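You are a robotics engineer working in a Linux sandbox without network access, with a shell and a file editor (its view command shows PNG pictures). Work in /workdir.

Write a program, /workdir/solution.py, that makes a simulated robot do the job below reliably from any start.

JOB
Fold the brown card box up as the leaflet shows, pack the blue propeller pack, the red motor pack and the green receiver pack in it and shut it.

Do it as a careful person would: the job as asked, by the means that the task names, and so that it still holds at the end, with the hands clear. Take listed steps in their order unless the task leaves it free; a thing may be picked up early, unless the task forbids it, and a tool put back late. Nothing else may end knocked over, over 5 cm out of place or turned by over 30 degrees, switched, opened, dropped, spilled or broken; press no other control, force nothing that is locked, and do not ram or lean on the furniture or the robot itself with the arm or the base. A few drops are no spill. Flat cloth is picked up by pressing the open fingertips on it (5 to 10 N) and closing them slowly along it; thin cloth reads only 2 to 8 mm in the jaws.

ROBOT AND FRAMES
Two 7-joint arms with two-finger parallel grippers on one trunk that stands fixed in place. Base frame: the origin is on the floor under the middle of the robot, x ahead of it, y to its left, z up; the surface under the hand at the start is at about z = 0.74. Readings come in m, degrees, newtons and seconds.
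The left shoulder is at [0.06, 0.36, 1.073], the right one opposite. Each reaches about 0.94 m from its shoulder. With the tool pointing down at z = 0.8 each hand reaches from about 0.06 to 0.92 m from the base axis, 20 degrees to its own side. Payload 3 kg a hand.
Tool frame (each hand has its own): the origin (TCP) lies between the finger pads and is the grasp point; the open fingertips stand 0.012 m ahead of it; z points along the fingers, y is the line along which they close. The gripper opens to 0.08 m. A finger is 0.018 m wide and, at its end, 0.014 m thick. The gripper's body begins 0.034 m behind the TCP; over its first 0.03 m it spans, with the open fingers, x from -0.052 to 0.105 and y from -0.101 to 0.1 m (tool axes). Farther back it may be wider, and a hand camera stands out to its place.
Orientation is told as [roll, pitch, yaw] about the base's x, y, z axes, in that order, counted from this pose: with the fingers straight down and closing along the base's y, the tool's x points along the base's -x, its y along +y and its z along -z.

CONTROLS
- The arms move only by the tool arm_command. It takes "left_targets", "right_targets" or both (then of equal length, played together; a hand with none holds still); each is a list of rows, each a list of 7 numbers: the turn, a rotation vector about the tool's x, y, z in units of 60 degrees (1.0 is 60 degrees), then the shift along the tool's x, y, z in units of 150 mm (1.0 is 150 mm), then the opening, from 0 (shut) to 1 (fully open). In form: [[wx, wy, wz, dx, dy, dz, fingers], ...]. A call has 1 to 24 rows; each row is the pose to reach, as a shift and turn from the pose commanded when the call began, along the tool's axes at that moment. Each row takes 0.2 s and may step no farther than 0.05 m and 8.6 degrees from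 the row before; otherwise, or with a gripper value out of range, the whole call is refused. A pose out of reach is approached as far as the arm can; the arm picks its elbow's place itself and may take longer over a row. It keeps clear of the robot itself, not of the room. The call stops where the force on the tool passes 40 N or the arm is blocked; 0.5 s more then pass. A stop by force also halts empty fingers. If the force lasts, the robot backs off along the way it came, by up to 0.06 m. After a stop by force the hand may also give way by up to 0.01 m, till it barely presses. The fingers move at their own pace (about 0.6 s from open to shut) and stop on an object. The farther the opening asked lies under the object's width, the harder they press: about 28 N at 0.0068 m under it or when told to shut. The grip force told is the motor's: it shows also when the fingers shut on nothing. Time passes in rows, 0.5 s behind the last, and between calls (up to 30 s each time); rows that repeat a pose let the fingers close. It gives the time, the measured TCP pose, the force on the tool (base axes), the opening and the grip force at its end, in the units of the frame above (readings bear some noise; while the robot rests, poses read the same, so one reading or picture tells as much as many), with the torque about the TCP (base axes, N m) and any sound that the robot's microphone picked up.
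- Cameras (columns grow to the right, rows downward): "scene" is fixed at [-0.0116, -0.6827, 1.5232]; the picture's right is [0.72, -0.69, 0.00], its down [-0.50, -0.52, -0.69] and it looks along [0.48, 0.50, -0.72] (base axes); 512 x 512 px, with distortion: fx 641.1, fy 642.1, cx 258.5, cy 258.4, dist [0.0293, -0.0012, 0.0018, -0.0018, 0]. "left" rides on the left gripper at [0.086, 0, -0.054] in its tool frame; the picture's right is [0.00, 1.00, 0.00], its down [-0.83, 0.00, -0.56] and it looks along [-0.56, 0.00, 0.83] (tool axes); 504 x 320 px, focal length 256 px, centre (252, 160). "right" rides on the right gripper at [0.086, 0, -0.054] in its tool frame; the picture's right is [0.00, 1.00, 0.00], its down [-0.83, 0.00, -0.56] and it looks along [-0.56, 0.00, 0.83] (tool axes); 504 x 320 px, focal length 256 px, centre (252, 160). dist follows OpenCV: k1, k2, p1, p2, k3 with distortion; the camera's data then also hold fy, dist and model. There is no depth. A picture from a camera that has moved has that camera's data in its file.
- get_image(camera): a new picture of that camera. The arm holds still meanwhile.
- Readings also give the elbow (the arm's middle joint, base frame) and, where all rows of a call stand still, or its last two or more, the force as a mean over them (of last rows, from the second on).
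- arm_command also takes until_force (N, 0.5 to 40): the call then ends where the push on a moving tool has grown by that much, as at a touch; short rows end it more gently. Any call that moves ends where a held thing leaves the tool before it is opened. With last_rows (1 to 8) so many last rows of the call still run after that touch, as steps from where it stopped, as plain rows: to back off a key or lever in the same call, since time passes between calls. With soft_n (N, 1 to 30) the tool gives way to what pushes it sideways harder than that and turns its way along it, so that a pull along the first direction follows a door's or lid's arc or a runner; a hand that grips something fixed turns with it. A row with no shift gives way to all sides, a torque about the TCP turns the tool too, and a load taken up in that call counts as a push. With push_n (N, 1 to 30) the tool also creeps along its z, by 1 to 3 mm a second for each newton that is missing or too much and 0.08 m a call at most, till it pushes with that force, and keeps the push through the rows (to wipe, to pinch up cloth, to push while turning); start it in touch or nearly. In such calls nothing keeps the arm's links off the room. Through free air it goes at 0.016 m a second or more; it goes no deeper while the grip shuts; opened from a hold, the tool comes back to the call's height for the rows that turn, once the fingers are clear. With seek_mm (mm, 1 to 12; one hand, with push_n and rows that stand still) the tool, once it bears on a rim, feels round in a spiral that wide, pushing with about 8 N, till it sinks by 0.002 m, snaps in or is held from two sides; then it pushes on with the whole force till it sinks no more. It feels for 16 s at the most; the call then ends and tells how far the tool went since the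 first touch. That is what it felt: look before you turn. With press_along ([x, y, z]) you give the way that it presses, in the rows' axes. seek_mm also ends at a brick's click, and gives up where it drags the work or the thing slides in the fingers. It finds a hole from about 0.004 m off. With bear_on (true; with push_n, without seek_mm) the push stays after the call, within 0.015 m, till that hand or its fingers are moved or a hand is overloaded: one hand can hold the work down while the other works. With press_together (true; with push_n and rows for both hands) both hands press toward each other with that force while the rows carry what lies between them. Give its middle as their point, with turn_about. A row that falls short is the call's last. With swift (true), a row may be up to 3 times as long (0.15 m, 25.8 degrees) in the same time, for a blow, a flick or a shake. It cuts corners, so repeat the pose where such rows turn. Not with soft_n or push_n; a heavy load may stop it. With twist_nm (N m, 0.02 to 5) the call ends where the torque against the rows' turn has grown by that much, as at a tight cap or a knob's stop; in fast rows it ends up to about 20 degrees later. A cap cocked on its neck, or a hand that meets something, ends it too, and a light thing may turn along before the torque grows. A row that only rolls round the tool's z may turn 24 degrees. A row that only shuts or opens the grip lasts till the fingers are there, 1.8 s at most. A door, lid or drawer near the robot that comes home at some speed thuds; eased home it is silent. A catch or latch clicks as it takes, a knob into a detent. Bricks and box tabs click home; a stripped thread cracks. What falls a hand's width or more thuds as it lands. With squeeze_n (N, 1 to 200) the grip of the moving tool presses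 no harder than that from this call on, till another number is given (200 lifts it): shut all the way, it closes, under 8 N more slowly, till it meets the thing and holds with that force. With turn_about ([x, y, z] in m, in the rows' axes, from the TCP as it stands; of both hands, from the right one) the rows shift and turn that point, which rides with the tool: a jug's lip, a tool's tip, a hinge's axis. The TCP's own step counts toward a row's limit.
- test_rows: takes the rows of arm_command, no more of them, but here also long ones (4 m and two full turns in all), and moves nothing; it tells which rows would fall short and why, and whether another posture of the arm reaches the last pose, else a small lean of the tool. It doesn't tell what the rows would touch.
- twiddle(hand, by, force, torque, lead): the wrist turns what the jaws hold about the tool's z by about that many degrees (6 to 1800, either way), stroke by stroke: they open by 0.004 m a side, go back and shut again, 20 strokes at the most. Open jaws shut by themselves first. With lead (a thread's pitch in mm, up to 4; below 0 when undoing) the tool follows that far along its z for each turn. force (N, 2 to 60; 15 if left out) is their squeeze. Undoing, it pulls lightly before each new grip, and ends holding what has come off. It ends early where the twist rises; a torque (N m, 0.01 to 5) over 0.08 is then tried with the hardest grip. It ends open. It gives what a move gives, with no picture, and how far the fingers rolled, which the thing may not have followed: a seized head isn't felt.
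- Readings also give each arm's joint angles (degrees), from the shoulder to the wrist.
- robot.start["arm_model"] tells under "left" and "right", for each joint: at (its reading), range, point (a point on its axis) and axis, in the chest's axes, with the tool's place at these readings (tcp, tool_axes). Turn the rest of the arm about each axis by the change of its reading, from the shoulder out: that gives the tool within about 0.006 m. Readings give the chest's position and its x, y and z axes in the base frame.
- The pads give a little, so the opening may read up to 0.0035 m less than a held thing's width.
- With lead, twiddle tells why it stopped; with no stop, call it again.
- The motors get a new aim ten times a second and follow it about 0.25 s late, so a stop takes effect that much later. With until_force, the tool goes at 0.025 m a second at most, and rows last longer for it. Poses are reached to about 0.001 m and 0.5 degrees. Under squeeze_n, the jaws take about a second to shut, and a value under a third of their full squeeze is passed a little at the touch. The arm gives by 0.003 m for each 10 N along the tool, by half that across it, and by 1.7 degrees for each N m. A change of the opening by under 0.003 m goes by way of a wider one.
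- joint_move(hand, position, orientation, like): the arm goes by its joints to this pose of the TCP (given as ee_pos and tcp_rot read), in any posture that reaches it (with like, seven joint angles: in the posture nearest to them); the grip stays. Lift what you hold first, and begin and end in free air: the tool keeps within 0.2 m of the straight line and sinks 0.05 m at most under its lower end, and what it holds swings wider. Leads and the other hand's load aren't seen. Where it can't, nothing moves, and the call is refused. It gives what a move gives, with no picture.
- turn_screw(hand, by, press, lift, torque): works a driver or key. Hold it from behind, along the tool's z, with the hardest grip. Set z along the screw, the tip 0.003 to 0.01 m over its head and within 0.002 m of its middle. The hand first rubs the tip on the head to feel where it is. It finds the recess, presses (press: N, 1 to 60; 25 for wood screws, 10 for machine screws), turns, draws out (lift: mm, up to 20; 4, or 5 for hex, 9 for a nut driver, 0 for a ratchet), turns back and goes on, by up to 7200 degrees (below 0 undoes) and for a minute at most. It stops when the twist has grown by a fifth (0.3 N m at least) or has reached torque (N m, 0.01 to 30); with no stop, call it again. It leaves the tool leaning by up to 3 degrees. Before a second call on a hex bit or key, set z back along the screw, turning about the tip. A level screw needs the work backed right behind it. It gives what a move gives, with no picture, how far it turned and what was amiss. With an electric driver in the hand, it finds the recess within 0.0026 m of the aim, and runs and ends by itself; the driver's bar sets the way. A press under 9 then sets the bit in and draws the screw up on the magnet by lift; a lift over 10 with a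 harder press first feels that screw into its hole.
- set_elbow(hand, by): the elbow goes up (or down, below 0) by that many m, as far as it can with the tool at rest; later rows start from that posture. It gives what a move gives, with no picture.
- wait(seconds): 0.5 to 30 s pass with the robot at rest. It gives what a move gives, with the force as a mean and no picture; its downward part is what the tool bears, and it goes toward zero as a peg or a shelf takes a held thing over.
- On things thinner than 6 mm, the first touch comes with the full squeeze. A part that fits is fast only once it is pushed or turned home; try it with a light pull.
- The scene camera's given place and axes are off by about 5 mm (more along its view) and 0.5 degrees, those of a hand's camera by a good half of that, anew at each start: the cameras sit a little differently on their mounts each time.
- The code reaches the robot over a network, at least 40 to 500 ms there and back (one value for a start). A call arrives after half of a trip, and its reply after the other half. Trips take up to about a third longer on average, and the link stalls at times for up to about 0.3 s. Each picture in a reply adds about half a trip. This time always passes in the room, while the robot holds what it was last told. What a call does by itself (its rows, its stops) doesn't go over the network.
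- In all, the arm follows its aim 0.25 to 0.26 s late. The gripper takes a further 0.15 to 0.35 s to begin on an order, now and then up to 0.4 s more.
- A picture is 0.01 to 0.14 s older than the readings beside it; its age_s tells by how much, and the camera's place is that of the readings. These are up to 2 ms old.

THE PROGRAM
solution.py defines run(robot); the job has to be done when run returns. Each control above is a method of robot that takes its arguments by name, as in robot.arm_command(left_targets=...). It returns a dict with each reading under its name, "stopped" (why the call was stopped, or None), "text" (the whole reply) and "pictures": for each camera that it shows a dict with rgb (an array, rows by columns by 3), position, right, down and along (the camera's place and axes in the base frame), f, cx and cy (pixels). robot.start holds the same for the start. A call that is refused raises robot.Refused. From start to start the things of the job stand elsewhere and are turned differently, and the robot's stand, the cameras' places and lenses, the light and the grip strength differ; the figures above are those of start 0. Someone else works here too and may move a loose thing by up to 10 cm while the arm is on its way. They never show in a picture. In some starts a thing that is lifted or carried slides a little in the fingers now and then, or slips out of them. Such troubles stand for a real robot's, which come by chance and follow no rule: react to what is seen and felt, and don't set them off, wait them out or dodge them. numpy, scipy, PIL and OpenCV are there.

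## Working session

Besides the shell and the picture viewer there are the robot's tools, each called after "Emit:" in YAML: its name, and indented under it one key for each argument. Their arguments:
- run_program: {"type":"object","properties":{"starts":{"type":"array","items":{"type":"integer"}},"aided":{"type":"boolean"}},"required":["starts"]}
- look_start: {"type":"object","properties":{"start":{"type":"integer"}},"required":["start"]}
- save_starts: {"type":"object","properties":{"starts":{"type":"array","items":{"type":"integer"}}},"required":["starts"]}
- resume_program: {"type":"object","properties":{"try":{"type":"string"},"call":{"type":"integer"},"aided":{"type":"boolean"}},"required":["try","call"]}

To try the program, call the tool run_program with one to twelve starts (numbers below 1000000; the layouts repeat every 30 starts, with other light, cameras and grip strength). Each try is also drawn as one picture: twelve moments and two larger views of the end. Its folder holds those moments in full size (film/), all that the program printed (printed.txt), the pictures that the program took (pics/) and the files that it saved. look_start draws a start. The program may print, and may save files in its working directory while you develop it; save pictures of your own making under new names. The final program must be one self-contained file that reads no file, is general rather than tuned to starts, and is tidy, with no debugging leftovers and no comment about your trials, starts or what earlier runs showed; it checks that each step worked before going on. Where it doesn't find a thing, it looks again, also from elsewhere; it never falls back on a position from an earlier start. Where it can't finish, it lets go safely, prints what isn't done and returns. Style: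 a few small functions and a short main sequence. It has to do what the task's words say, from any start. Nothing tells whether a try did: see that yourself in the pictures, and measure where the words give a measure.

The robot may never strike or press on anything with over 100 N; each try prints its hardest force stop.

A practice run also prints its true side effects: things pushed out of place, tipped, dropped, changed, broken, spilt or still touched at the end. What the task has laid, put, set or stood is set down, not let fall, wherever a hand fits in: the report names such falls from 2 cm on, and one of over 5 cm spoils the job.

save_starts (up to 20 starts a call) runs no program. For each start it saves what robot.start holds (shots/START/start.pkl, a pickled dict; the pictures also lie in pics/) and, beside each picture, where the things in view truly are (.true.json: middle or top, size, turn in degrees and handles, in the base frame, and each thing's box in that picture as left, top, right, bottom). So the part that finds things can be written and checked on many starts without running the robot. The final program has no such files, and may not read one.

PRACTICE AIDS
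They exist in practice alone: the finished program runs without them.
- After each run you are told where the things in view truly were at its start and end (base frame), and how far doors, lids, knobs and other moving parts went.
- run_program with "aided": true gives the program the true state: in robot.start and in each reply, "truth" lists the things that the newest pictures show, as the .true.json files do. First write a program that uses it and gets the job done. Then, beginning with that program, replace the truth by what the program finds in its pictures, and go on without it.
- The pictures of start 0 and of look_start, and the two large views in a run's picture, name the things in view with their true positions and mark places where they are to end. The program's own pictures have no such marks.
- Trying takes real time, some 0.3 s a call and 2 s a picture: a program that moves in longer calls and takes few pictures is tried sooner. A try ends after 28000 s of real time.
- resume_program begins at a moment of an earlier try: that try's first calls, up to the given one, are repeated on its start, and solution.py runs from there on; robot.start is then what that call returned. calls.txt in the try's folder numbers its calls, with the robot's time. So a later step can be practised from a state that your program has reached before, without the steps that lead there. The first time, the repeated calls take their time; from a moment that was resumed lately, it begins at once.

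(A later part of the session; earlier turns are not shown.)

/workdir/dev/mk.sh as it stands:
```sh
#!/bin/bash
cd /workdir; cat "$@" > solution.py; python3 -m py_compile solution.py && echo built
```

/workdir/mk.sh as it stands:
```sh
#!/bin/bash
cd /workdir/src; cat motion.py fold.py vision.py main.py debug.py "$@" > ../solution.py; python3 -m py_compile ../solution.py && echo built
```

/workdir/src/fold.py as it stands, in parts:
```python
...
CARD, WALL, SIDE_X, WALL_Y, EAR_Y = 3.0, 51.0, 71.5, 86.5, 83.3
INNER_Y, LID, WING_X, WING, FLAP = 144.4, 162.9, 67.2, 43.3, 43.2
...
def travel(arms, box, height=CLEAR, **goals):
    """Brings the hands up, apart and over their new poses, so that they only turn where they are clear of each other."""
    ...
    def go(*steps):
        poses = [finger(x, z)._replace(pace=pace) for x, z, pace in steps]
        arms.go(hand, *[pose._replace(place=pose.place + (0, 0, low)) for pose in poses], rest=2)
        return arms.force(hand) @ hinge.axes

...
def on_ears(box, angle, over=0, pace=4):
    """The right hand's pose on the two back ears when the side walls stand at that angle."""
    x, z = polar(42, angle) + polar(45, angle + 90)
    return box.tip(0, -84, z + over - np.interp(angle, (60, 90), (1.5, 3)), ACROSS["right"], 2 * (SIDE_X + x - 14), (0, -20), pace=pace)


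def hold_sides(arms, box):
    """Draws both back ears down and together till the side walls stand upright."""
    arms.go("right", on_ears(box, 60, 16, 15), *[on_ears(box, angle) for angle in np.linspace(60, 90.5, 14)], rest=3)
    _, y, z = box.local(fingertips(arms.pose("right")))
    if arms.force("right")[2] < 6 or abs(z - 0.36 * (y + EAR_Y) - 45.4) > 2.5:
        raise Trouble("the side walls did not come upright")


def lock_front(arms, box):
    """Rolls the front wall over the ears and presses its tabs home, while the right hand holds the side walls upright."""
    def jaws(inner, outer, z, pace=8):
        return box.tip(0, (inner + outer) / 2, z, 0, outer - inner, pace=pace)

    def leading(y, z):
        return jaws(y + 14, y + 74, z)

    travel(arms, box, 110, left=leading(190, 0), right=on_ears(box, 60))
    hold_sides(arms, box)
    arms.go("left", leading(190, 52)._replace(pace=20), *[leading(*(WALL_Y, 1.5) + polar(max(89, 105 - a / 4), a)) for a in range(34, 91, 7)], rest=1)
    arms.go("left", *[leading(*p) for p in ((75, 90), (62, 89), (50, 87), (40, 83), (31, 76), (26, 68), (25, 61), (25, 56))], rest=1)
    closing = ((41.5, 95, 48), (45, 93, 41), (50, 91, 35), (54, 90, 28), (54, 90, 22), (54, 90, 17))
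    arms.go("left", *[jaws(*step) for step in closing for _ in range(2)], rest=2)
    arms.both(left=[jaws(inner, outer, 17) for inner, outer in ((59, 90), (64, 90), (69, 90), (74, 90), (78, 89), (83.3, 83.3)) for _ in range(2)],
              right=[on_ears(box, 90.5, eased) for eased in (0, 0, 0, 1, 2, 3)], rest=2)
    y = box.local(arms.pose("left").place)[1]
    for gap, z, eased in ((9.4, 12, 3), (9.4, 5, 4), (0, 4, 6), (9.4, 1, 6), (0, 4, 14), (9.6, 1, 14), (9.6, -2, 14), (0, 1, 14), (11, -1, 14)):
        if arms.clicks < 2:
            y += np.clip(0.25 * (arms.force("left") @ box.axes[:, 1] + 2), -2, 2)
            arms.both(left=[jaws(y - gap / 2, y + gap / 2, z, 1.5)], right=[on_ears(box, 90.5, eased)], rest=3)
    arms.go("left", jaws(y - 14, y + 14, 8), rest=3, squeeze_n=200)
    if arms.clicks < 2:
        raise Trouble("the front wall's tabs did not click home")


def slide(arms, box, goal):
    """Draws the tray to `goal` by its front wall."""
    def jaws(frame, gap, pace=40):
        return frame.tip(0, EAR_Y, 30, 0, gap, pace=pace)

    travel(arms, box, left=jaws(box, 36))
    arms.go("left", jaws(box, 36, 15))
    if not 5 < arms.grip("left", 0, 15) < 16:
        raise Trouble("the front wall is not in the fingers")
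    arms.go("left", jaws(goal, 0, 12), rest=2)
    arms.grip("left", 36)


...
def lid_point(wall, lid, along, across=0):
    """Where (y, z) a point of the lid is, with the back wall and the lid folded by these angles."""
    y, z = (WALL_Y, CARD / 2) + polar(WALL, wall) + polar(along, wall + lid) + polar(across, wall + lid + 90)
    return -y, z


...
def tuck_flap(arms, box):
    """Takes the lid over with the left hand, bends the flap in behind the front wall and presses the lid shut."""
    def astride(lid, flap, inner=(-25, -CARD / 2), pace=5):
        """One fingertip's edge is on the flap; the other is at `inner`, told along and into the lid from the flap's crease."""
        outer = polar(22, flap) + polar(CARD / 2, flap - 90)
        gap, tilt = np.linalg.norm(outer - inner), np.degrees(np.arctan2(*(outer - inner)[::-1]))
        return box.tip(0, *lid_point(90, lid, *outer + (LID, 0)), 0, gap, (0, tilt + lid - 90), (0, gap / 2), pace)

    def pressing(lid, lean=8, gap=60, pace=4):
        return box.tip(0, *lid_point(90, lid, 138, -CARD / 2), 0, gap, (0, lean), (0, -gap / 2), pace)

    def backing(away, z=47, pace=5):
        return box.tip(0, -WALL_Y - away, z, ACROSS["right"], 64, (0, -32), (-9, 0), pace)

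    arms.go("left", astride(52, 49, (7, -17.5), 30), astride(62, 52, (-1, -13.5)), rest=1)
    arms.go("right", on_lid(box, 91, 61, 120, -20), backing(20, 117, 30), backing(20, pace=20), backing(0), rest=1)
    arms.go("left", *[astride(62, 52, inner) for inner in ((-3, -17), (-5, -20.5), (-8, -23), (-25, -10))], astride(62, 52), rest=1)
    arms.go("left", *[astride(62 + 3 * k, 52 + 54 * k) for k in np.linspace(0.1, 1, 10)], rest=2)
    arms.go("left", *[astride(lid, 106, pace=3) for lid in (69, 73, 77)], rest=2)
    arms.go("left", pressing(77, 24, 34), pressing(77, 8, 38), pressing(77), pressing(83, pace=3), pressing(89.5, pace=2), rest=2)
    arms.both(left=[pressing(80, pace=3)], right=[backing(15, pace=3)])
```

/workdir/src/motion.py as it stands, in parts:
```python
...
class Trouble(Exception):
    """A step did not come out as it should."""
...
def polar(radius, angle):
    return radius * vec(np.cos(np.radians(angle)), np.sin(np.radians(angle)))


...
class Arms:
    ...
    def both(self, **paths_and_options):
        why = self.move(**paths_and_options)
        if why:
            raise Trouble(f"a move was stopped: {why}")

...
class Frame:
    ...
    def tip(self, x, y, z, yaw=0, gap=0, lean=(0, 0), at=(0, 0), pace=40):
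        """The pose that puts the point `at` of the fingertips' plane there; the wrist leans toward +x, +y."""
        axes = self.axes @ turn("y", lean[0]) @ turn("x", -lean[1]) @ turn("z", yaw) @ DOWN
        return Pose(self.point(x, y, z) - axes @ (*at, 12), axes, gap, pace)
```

```bash
cd /workdir; f(){ grep -E "$2" runs/104_start$1/log.txt | sed -E 's/  +/ /g; s/\[ /[/g; s/ \]/]/g; s/ (FW|iw|wt)=[0-9]+//g; s/stopped in row/STOP/; s/the force on the tool passed its limit//' | cut -c1-${3:-170}; }; echo 24; f 24 "tuck_flap|SEE.*bw(9|8|5)" | head -12; f 24 "SEE" | tail -9 | head -4; echo 29;  f 29 "tuck_flap|swing_lid|SEE.*bw(9|8|5)" | head -22
```

```text
24
SEE[345] box True 0.86 [466.2 -85.5 -4.6] err [-0.9 0.1 -0.1] wt85/93 iw95/86 bw91 l62/63 G[-21 18]![1.4 -11.1] R[39 14]![1.8 -13.3] B[0 -51]![1.3 -11.1]
[346] tuck_flap:498 L[-0.9 63.4 131.5] g34.5/0 F[-1 0 0] b[1 0 0]1 fs=90 nw=89 l=63 ns=90 fw=88 f=50 
[347] tuck_flap:499 R[2.6 -94.1 44.1] g63.5/0 F[0 0 -1] b[1 2 0]-0 bw=90 nw=89 l=61 fw=88 f=58 
[348] tuck_flap:500 L[-0.3 55.8 120.7] g43.6/0 F[1 1 1] b[1 2 0]-0 bw=90 nw=89 l=61 fw=88 f=57 
[349] tuck_flap:501 L[0.1 53. 107.2] g30.8/2 F[0 4 2] rF[0 -4 0] b[1 2 0]1 bw=89 nw=89 l=66 fw=88 f=105 
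[350] tuck_flap:502 L[0.3 60. 76.5] g30.8/1 F[0 3 1] rF[0 -3 0] b[1 2 0]-0 bw=90 nw=89 l=78 f=109 
[351] tuck_flap:503 L[1.3 74.4 79.7] g60.6/1 F[-1 -2 3] b[1 13 0]-0 bw=86 l=79 fw=88 f=89 ['STOP 17 (left hand):  at 43 N (the readings are from after the stop); the comm
[352] tuck_flap:503 L[2.2 74.5 79.5] g60.6/1 F[0 -2 2] R[1.8 -94.4 44.2] g63.5/0 F[-1 0 0] b[1 14 0]-0 bw=86 l=79 fw=88 f=89 ['STOP 8 (left hand):  at 44 N (the readings 
[353] tuck_flap:503 L[3. 74.1 79.] g60.6/1 F[0 -1 4] R[3.3 -94.5 44.6] g63.5/0 F[-1 0 0] b[1 15 0]-0 bw=86 l=79 fw=88 f=89 ['STOP 8 (left hand):  at 42 N (the readings ar
SEE[358] box True 0.9 [467.3 -70. -4.8] err [-0.7 0.5 -0.2] wt85/94 iw95/86 bw86 l80/79 f87/89 G[-21 2]![0.4 -28.1] R[39 -1]![0.8 -30.3] B[0 -66]![1.3 -25.1]
SEE[368] box True 0.93 [467. -70.5 -4.8] err [-1. 0.2 -0.2] wt85/94 iw95/86 bw86/86 l80/79 f87/89 G[-21 3]![0.4 -28.1] R[39 0]![0.8 -30.3] B[1 -66]![1.3 -25.1]
SEE[378] box True 0.94 [467.2 -70.5 -4.7] err [-0.8 0.1 -0.1] wt85/94 iw95/86 bw87/86 l79/79 f87/89 G[-21 3]![0.4 -28.1] R[39 -1]![0.8 -30.3] B[0 -66]![1.3 -25.1]
SEE[317] red True [468.5 -98.6 -4.6] err [0.1 0. -0.2] wt85/93 iw95/86 G[-25 28] R[37 29] B[222 176]
SEE[320] box True 0.97 [468.4 -97.5 -4.4] err [0. 1.1 -0.1] wt85/93 iw95/86 G[-24 27] R[35 27] B[223 175]
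SEE[323] blue True [468.4 -97.5 -4.4] err [0. 1.1 -0.1] wt85/93 iw95/86 G[-24 27] R[35 27] B[223 175]
SEE[332] blue True [468.4 -97.5 -4.4] err [0. 1.1 -0.1] wt85/93 iw95/86 G[-22 30] R[37 29] B[-1 -40]
29
[383] swing_lid:477 lF[-1 1 17] R[0.5 -282.5 63.4] g64.2/0 F[1 0 0] b[0 -1 0]0 ns=91 fs=90 nw=90 fw=90 f=50 
[384] swing_lid:478 lF[-2 0 18] R[0.8 -96.3 195.8] g63.9/0 F[1 -1 0] b[0 -1 0]0 ns=91 fs=90 l=8 nw=90 fw=90 f=50 
[385] swing_lid:478 lF[-3 1 17] R[-1.4 11.5 157.4] g63.9/0 F[0 0 0] b[0 -1 0]0 ns=91 fs=90 l=44 nw=90 fw=90 f=50 
[386] swing_lid:479 L[0.9 169.3 150.2] g33.6/0 F[0 0 0] b[-2 13 0]0 bw=90 ns=91 fs=90 l=39 nw=90 fw=90 f=50 
[387] swing_lid:481 R[0.1 41.2 118.1] g63.9/0 F[0 -1 0] b[-2 16 0]-1 ns=91 fs=90 l=61 nw=90 fw=90 f=50 
SEE[388] box True 0.88 [423.2 -71.4 -1.3] err [-0.1 -0.5 0.4] bw91 l61/61 G[-24 24]![0.7 -6.2] R[37 13]![1.7 -19.3] B[0 -51]![0.7 -15.]
[389] tuck_flap:498 L[0.2 64.2 130.] g33.6/0 F[-2 1 0] b[0 0 -1]0 ns=91 fs=90 l=63 nw=90 fw=90 f=54 
[390] tuck_flap:499 R[0.4 -93.7 43.4] g64.1/0 F[0 -2 -1] b[0 2 -1]0 bw=90 l=60 nw=90 fw=90 f=64 
[391] tuck_flap:500 L[1.6 58.8 119.4] g44.0/0 F[0 0 1] b[0 2 -1]0 bw=90 l=62 nw=90 fw=90 f=53 
[392] tuck_flap:501 L[-0.7 51.2 106.8] g30.4/2 F[0 4 2] rF[0 -4 0] b[0 2 -1]0 bw=89 l=67 nw=89 fw=90 f=111 
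[393] tuck_flap:502 L[0.2 59. 76.8] g30.3/1 F[-1 3 1] rF[0 -3 0] b[0 2 -1]0 bw=89 l=78 fw=90 f=115 
[394] tuck_flap:503 L[0.3 78.1 55.3] g59.8/0 F[0 1 7] b[0 4 -1]0 bw=89 l=88 fw=89 f=24 
[395] tuck_flap:504 L[-0.1 77.4 73.7] g59.7/0 F[0 0 0] R[0.1 -108.3 41.] g64.1/0 F[-1 0 0] b[0 4 -1]0 bw=88 l=82 fw=89 f=45 
SEE[398] box True 0.89 [424. -66.7 -1.3] err [1.1 -0.1 0.] bw50/50 l49/50 f87/46 G[-26 29] R[35 32] B[-2 -39]
[402] swing_lid:477 lF[-1 -1 17] R[2.7 -123.4 178.6] g63.9/0 F[0 -1 1] b[-1 0 0]0 ns=91 fs=90 l=50 nw=89 fw=89 f=46 
[403] swing_lid:478 lF[-2 1 4] R[3.2 -20. 174.3] g63.8/0 F[0 -4 5] b[1 3 -1]0 ns=90 fs=90 l=59 nw=88 fw=88 f=46 ['STOP 22 (right hand):  at 48 N (the readings are from af
[404] swing_lid:478 L[0.2 79.2 60.2] g79.5/0 F[-1 1 2] R[4.4 -15.4 172.2] g63.7/0 F[1 0 3] b[1 4 -1]0 ns=90 fs=89 l=57 nw=86 fw=86 f=46 ['STOP 6 (right hand):  at 42 N (t
[405] swing_lid:478 L[-0.1 78.7 60.4] g79.5/0 F[0 1 2] R[4.5 -9.5 169.1] g63.9/0 F[1 -2 4] b[1 5 0]0 ns=90 fs=89 l=57 nw=86 fw=85 f=46 ['STOP 7 (right hand):  at 56 N (th
SEE[411] box True 0.89 [425.3 -60.3 -1.1] err [0.2 0.3 0.2] bw51/51 l52/51 f87/47 G[-25 29] R[36 32] B[-1 -40]
[415] swing_lid:477 lF[-3 1 16] R[-3.8 -115.6 176.4] g63.8/0 F[1 0 1] b[0 -1 0]0 ns=90 fs=89 l=51 nw=86 fw=85 f=47 
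[416] swing_lid:478 lF[3 2 3] R[3.9 -19.7 177.] g63.8/0 F[0 -1 4] b[1 4 0]0 ns=90 fs=89 l=59 nw=86 fw=85 f=47 ['STOP 22 (right hand):  at 47 N (the readings are from afte
[417] swing_lid:478 L[2.5 78.8 57.7] g79.6/0 F[2 1 0] R[4.5 -13. 172.8] g63.8/0 F[0 -1 4] b[1 8 0]0 ns=90 fs=89 l=58 nw=86 fw=85 f=47 ['STOP 8 (right hand):  at 50 N (the
```

```bash
cd /workdir; python3 - <<'E'
def sub(f,a,b):
    s=open(f).read(); assert s.count(a)==1,(f,a,s.count(a)); open(f,'w').write(s.replace(a,b))
f='src/fold.py'; M='src/main.py'
s=open(f).read()
a=s.index('def lock_front('); b=s.index('def slide(')
s=s[:a]+'''def roll_front(arms, box):
    """Rolls the front wall over the ears and pinches its two halves together, while the right hand holds the side walls."""
    def jaws(inner, outer, z, pace=8):
        return box.tip(0, (inner + outer) / 2, z, 0, outer - inner, pace=pace)

    def leading(y, z, pace=8):
        return jaws(y + 14, y + 74, z, pace)

    def closing(*steps):
        return [jaws(*step) for step in steps for _ in range(2)]

    travel(arms, box, 110, left=leading(190, 0), right=on_ears(box, 60))
    hold_sides(arms, box)
    arms.go("left", leading(190, 52, 20), *[leading(*(WALL_Y, CARD / 2) + polar(max(89, 105 - a / 4), a)) for a in range(34, 91, 7)], rest=1)
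    arms.go("left", *[leading(*p) for p in ((75, 90), (62, 89), (50, 87), (40, 83), (31, 76), (26, 68), (25, 61), (25, 56))], rest=1)
    arms.go("left", *closing((41.5, 95, 48), (45, 93, 41), (50, 91, 35), (54, 90, 28), (54, 90, 20), (54, 90, 12)), rest=2)
    arms.both(left=closing((59, 90, 12), (64, 90, 13), (69, 90, 15), (74, 90, 17), (78, 89, 19), (EAR_Y, EAR_Y, 19)),
              right=[on_ears(box, 90.5, 3), on_ears(box, 88.5, 5.5)], rest=2)
    arms.go("right", on_ears(box, 88.5, 30, 8))


def lock_front(arms, box):
    """Rolls the front wall in and presses on it with the palm till both tabs click; the fingers' opening steers the tabs to their slots."""
    def jaws(gap, z):
        return box.tip(0, EAR_Y, z, 0, gap, pace=2)

    roll_front(arms, box)
    for steps in (((8.6, 18), (8.6, 4), (8.6, -1)), ((13, 11), (0, 12), (7.8, 12), (7.8, 4), (7.8, -1)),
                  ((13, 11), (10, 6), (6, 5), (0, 4), (9, -1))) * 2:
        for step in steps:
            if arms.clicks < 2:
                arms.go("left", jaws(*step), rest=3)
    arms.go("left", jaws(28, 8), rest=3)
    if arms.clicks < 2:
        raise Trouble("the front wall's tabs did not click home")


'''+s[b:]
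open(f,'w').write(s)
sub(f,'''    def pressing(lid, lean=8, gap=60, pace=4):
        return box.tip(0, *lid_point(90, lid, 138, -CARD / 2), 0, gap, (0, lean), (0, -gap / 2), pace)
''','''    def pressing(lid, lean, pace=3):
        gap = astride(lid, 106).gap
        return box.tip(0, *lid_point(90, lid, LID - 25, -CARD / 2), 0, gap, (0, lean), (0, -gap / 2), pace)
''')
sub(f,'''    arms.go("left", pressing(77, 24, 34), pressing(77, 8, 38), pressing(77), pressing(83, pace=3), pressing(89.5, pace=2), rest=2)
    arms.both(left=[pressing(80, pace=3)], right=[backing(15, pace=3)])''','''    arms.go("left", pressing(78, 30), pressing(79.5, 24), pressing(82, 10), pressing(85, 0), pressing(89.3, -3, 2), rest=2)
    arms.both(left=[pressing(80, -3)], right=[backing(15, pace=3)])''')
E
./mk.sh; python3 dev/mock.py -k 12 2>&1 | grep -i "tuck\|swing\|lock\|raise_front\|Error" | cut -c1-250; for s in 0 17 20 21 22 25; do grep -E "tuck_flap:50[23]" runs/104_start$s/log.txt | sed -E 's/  +/ /g; s/ (FW|iw|wt|fs|ns|nw|fw)=[0-9]+//g; s/tuck_flap//' | cut -c1-110 | paste - -; done; grep -h unwind runs/104_*/log.txt | sed -E 's/  +/ /g' | cut -c1-90; grep -h "stopped" runs/104_start{12,22,26}/log.txt | grep -v set_down | sed -E 's/  +/ /g' | cut -c1-210
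```

```text
built
lock_front/roll_front          arms 17@12:l6-l6 BAD[12]1
shut/tuck_flap                 arms 8@12:finger-hand BAD[12]1
[352] :502 L[-0.6 57.8 86.1] g31.1/2 F[1 2 1] b[0 1 0]-0 bw=90 l=73 f=109 ['stopped in row 10 (left hand): the	[353] :502 L[ 0.2 60. 76.9] g31.0/2 F[0 2 1] R[ 0.2 -94.3 42.4] g64.0/0 F[ 0 -2 0] b[1 1 0]-0 bw=90 l=77 f=109
[354] :503 L[-0.5 80.5 50.4] g60.4/0 F[0 0 1] b[1 6 0]-0 bw=88 l=92 f=87 	
[316] :502 L[ 0.5 60.8 77.4] g31.9/1 F[0 4 1] rF[ 0 -4 0] b[-1 1 0]-0 bw=88 l=81 f=105 	[317] :503 L[ 0.2 80.5 51.4] g60.2/0 F[0 0 0] b[-2 5 0]-0 bw=88 l=92 f=88 
[341] :502 L[-0.2 61.1 74.7] g31.3/1 F[0 3 1] rF[ 0 -4 0] b[0 2 0]-0 bw=89 l=80 f=105 	[342] :503 L[-0.7 81.2 49.6] g60.4/0 F[-1 0 1] b[0 5 0]-0 bw=88 l=93 f=87 
[338] :502 L[-0.6 59.8 76. ] g31.6/1 F[0 2 1] rF[ 0 -3 0] b[0 1 0]-0 bw=90 l=78 f=107 	[339] :503 L[-0.4 81.2 51.4] g59.5/0 F[0 0 1] b[1 5 0]-0 bw=88 l=92 f=88 
[334] :502 L[-0.2 62. 76.2] g31.2/1 F[0 2 1] b[ 0 2 -1]-0 bw=89 l=78 f=104 	[335] :503 L[-0.3 82.3 50.5] g60.3/0 F[0 0 0] b[ 0 5 -1]-0 bw=88 l=92 f=87 
[337] :502 L[ 0.6 60.3 76.9] g31.2/2 F[0 2 1] rF[ 0 -3 0] b[-2 2 0]-1 bw=90 l=77 f=107 	[338] :503 L[ 0.3 81.8 51.3] g59.7/0 F[0 0 0] b[-2 5 0]0 bw=88 l=92 f=88 
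[306] unwind:130 L[ 16.5 101.3 214.2] g79.5/0 F[0 1 0] b[-1 0 0]0 bw=32 iw=84 FW=90 wt=95 
[357] unwind:130 R[ 29.6 -188.8 214.4] g79.8/0 F[ 1 0 -1] b[1 6 0]-0 fs=91 bw=88 iw=84 FW=
[216] unwind:130 L[ 20.9 101.4 169.4] g79.8/0 F[-1 0 1] b[2 0 0]-1 fs=89 fw=25 FW=90 iw=97
[28] unwind:130 L[ 45.2 94.5 170.8] g80.0/0 F[ 0 0 -1] b[11 -1 0]-6 
[124] unwind:130 R[ 29.5 -189.9 170. ] g79.7/0 F[-1 0 0] b[ 0 -1 0]1 fs=63 
[329] unwind:130 L[ 15.8 102. 214.7] g79.7/0 F[ 0 1 -1] b[0 1 0]-0 bw=30 nw=90 iw=96 wt=83
[182] lock_front:393 L[ 1.1 85.9 9.8] g9.1/37 F[-1 6 25] R[ 0.7 -85.1 46.3] g24.5/0 F[ 0 -2 19] b[1 3 0]0 fs=91 FW=90 ns=90 iw=109 wt=72 ['stopped in row 3 (left hand): the force on the tool passed its limit at
[55] travel:210 L[-139.4 19.7 12.9] g0.0/28 F[0 1 1] R[ 36.4 -24.9 7.1] g79.8/0 F[-1 0 1] b[ 1 -1 0]-0 fs=22 ns=22 ['stopped in row 2 (right hand): the force on the tool passed its limit at 40 N (the readings a
[11] square_blank:246 L[ 87.7 163.6 3.9] g12.1/3 F[ 0 -1 0] R[ -77.7 -330.3 5.4] g0.0/20 F[0 1 0] b[ 0 -1 0]-0 ['stopped in row 6 (left hand): the force on the tool passed its limit at 40 N (the readings are fr
[164] lock_front:393 L[ 2.1 82.6 14.1] g11.6/16 F[ 0 -1 1] R[ 1.3 -83.5 51.7] g24.0/0 F[0 0 1] b[3 0 0]-0 fs=88 FW=90 ns=88 wt=70 iw=107 ['stopped in row 4 (left hand): the force on the tool passed its limit at
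```

```bash
cd /workdir; ls; wc -l src/*.py solution.py; cat mk.sh; ls runs | tail -15
```

```text
__pycache__
dev
mk.sh
old
parts.py
pics
runs
shots
solution.py
src
start0
    23 src/aided.py
    74 src/debug.py
   351 src/fold.py
   311 src/main.py
   165 src/motion.py
    43 src/scan.py
    12 src/t1.py
    13 src/t2.py
    21 src/t3.py
    21 src/t4.py
    31 src/t5.py
     8 src/t6.py
     2 src/t7.py
    14 src/t8.py
     9 src/t9.py
     8 src/tr.py
   321 src/vision.py
  1222 solution.py
  2649 total
#!/bin/bash
cd /workdir/src; cat motion.py fold.py vision.py main.py debug.py "$@" > ../solution.py; python3 -m py_compile ../solution.py && echo built
103_start23
103_start8
103_start9
104_start0
104_start12
104_start17
104_start18
104_start20
104_start21
104_start22
104_start24
104_start25
104_start26
104_start28
104_start29
```

```bash
cd /workdir; cat src/motion.py
```

```text
"""Fold a card mailer box, pack three packs in it and shut it.

Lengths are in mm and angles in degrees.  The box's own frame has its origin on the table under the
middle of the base, x across the box (away from the robot), y toward the front wall and z up.
"""
import re
from collections import Counter, namedtuple
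from contextlib import suppress
from functools import partial
from itertools import product

import cv2
import numpy as np
from scipy.ndimage import gaussian_filter1d
from scipy.spatial.transform import Rotation

HANDS = ("left", "right")
DOWN = np.diag([-1.0, 1.0, -1.0])
TABLE, CLEAR = 740.0, 90.0
ARM_GIVE = np.array([0.15, 0.15, 0.3])
Pose = namedtuple("Pose", "place axes gap pace", defaults=[40.0])


class Trouble(Exception):
    """A step did not come out as it should."""


def vec(*values):
    return np.array(values, float)


def turn(axis, angle):
    return Rotation.from_euler(axis, angle, degrees=True).as_matrix()


def polar(radius, angle):
    return radius * vec(np.cos(np.radians(angle)), np.sin(np.radians(angle)))


# ---------------------------------------------------------------- arms

class Arms:
    """Moves the hands through poses given in the base frame."""

    def __init__(self, robot):
        self.robot, self.reading, self.clicks = robot, robot.start, 0
        self.aim = {hand: self.pose(hand) for hand in HANDS}

    def pose(self, hand):
        r = self.reading
        return Pose(1000 * vec(*r[hand + "_ee_pos"]), turn("xyz", r[hand + "_tcp_rot"]) @ DOWN,
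                    float(np.clip(1000 * r[hand + "_gripper_width"], 0, 80)))

    def force(self, hand):
        return vec(*self.reading.get(hand + "_mean force", self.reading[hand + "_ft_force"]))

    def look(self, camera):
        return self.robot.get_image(camera=camera)["pictures"][camera]

    def between(self, paths):
        """Cuts the hands' ways into rows, so that both hands reach each of their poses together."""
        last, rows = {hand: self.aim[hand] for hand in paths}, {hand: [] for hand in paths}
        for index in range(max(map(len, paths.values()))):
            goals = {hand: path[min(index, len(path) - 1)] for hand, path in paths.items()}
            spins = {h: Rotation.from_matrix(last[h].axes.T @ goal.axes).as_rotvec() for h, goal in goals.items()}
            count = max(max(1, np.linalg.norm(goal.place - last[h].place) / goal.pace, np.degrees(np.linalg.norm(spins[h])) / 8)
                        for h, goal in goals.items())
            for part in np.linspace(0, 1, int(np.ceil(count - 1e-6)) + 1)[1:]:
                for h, goal in goals.items():
                    rows[h].append(Pose(last[h].place + part * (goal.place - last[h].place),
                                        last[h].axes @ Rotation.from_rotvec(part * spins[h]).as_matrix(), goal.gap))
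            last = goals
        return rows

    def row(self, hand, pose):
        start = self.aim[hand]
        spin = np.degrees(Rotation.from_matrix(start.axes.T @ pose.axes).as_rotvec())
        return [*(spin / 60).tolist(), *(start.axes.T @ (pose.place - start.place) / 150).tolist(), pose.gap / 80]

    def play(self, paths, limits):
        """Sends one call of rows and tells why it was stopped, if it was."""
        rows = {hand + "_targets": [self.row(hand, pose) for pose in path] for hand, path in paths.items()}
        self.reading = self.robot.arm_command(**rows, **limits)
        self.aim.update({hand: path[-1] for hand, path in paths.items()})
        self.clicks += self.reading["text"].count("click")
        short = max(np.linalg.norm(self.pose(hand).place - self.aim[hand].place) for hand in paths) > 15
        why = self.reading["stopped"] or ("out of reach" if short and "out of reach" in self.reading["text"] else None)
        for hand in HANDS:
            pose, aim, force = self.pose(hand), self.aim[hand], self.force(hand)
            if why or np.linalg.norm(force) < 1.8 < np.linalg.norm(pose.place - aim.place):
                self.aim[hand] = Pose(pose.place - pose.axes @ (ARM_GIVE * (force @ pose.axes)), pose.axes, aim.gap)
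        return why

    def move(self, rest=0, spare=2, **paths_and_limits):
        """Plays left=[poses] and right=[poses], each at its pace in mm a row, and tells why it was stopped, if it was.

        After a jolt that has passed, both hands take up their poses again and the move goes on.
        """
        limits = {k: v for k, v in paths_and_limits.items() if k not in HANDS}
        paths = self.between({h: p for h, p in paths_and_limits.items() if h in HANDS})
        paths = {h: p + p[-1:] * rest for h, p in paths.items()}
        for first in range(0, max(map(len, paths.values())), 24):
            before = {h: [self.aim[h]._replace(pace=3)] for h in HANDS}
            why = self.play({h: p[first:first + 24] for h, p in paths.items()}, limits)
            if why and spare and re.search(r"held thing left|limit at 4. N", why):
                row = re.search(r"row (\d+)", why)
                reached = first + max(0, int(row[1]) - 2) if row else first
                again = {h: [p[reached]._replace(pace=3), *p[reached + 1:]] for h, p in paths.items()}
                return self.move(spare=spare - 1, **{**before, **again}, **limits)
            if why:
                return why
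        return None

    def both(self, **paths_and_options):
        why = self.move(**paths_and_options)
        if why:
            raise Trouble(f"a move was stopped: {why}")

    def go(self, hand, *poses, **options):
        self.both(**{hand: poses}, **options)

    def shifted(self, hand, shift=(0, 0, 0), gap=None, pace=40):
        aim = self.aim[hand]
        return Pose(aim.place + shift, aim.axes, aim.gap if gap is None else gap, pace)

    def unwind(self, hand):
        """Brings an arm whose elbow has wandered to one side back to its first posture, with the hand where it is."""
        if abs(self.reading[hand + "_joint angles"][2]) > 45:
            with suppress(self.robot.Refused):
                self.reading = self.robot.joint_move(hand=hand, position=self.reading[hand + "_ee_pos"], orientation=self.reading[hand + "_tcp_rot"],
                                                     like=self.robot.start[hand + "_joint angles"])
                self.aim[hand] = self.pose(hand)

    def grip(self, hand, gap, squeeze=200):
        """Opens or shuts the fingers, waits till they are there or bear on something, and tells their opening."""
        for _ in range(3):
            self.go(hand, self.shifted(hand, gap=gap), rest=1, squeeze_n=squeeze)
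            if abs(self.pose(hand).gap - gap) < 1.5 or (gap == 0 and self.reading[hand + "_gripper_force"] > 5):
                break
        return self.pose(hand).gap


class Frame:
    """A place and a turn on the table, with the size of what lies there; poses of the fingertips are told in it."""

    def __init__(self, x, y, yaw, size=(0, 0, 0)):
        self.origin, self.yaw, self.axes, self.size = vec(x, y, TABLE), yaw, turn("z", yaw), size

    def point(self, x, y, z=0.0):
        return self.origin + self.axes @ (x, y, z)

    def local(self, points):
        return (points - self.origin) @ self.axes

    def sub(self, x, y, yaw=0, size=(0, 0, 0)):
        return Frame(*self.point(x, y)[:2], self.yaw + yaw, size)

    def toward(self, other, part):
        return Frame(*(self.origin + part * (other.origin - self.origin))[:2], self.yaw + part * (other.yaw - self.yaw))

    def tip(self, x, y, z, yaw=0, gap=0, lean=(0, 0), at=(0, 0), pace=40):
        """The pose that puts the point `at` of the fingertips' plane there; the wrist leans toward +x, +y."""
        axes = self.axes @ turn("y", lean[0]) @ turn("x", -lean[1]) @ turn("z", yaw) @ DOWN
        return Pose(self.point(x, y, z) - axes @ (*at, 12), axes, gap, pace)
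```

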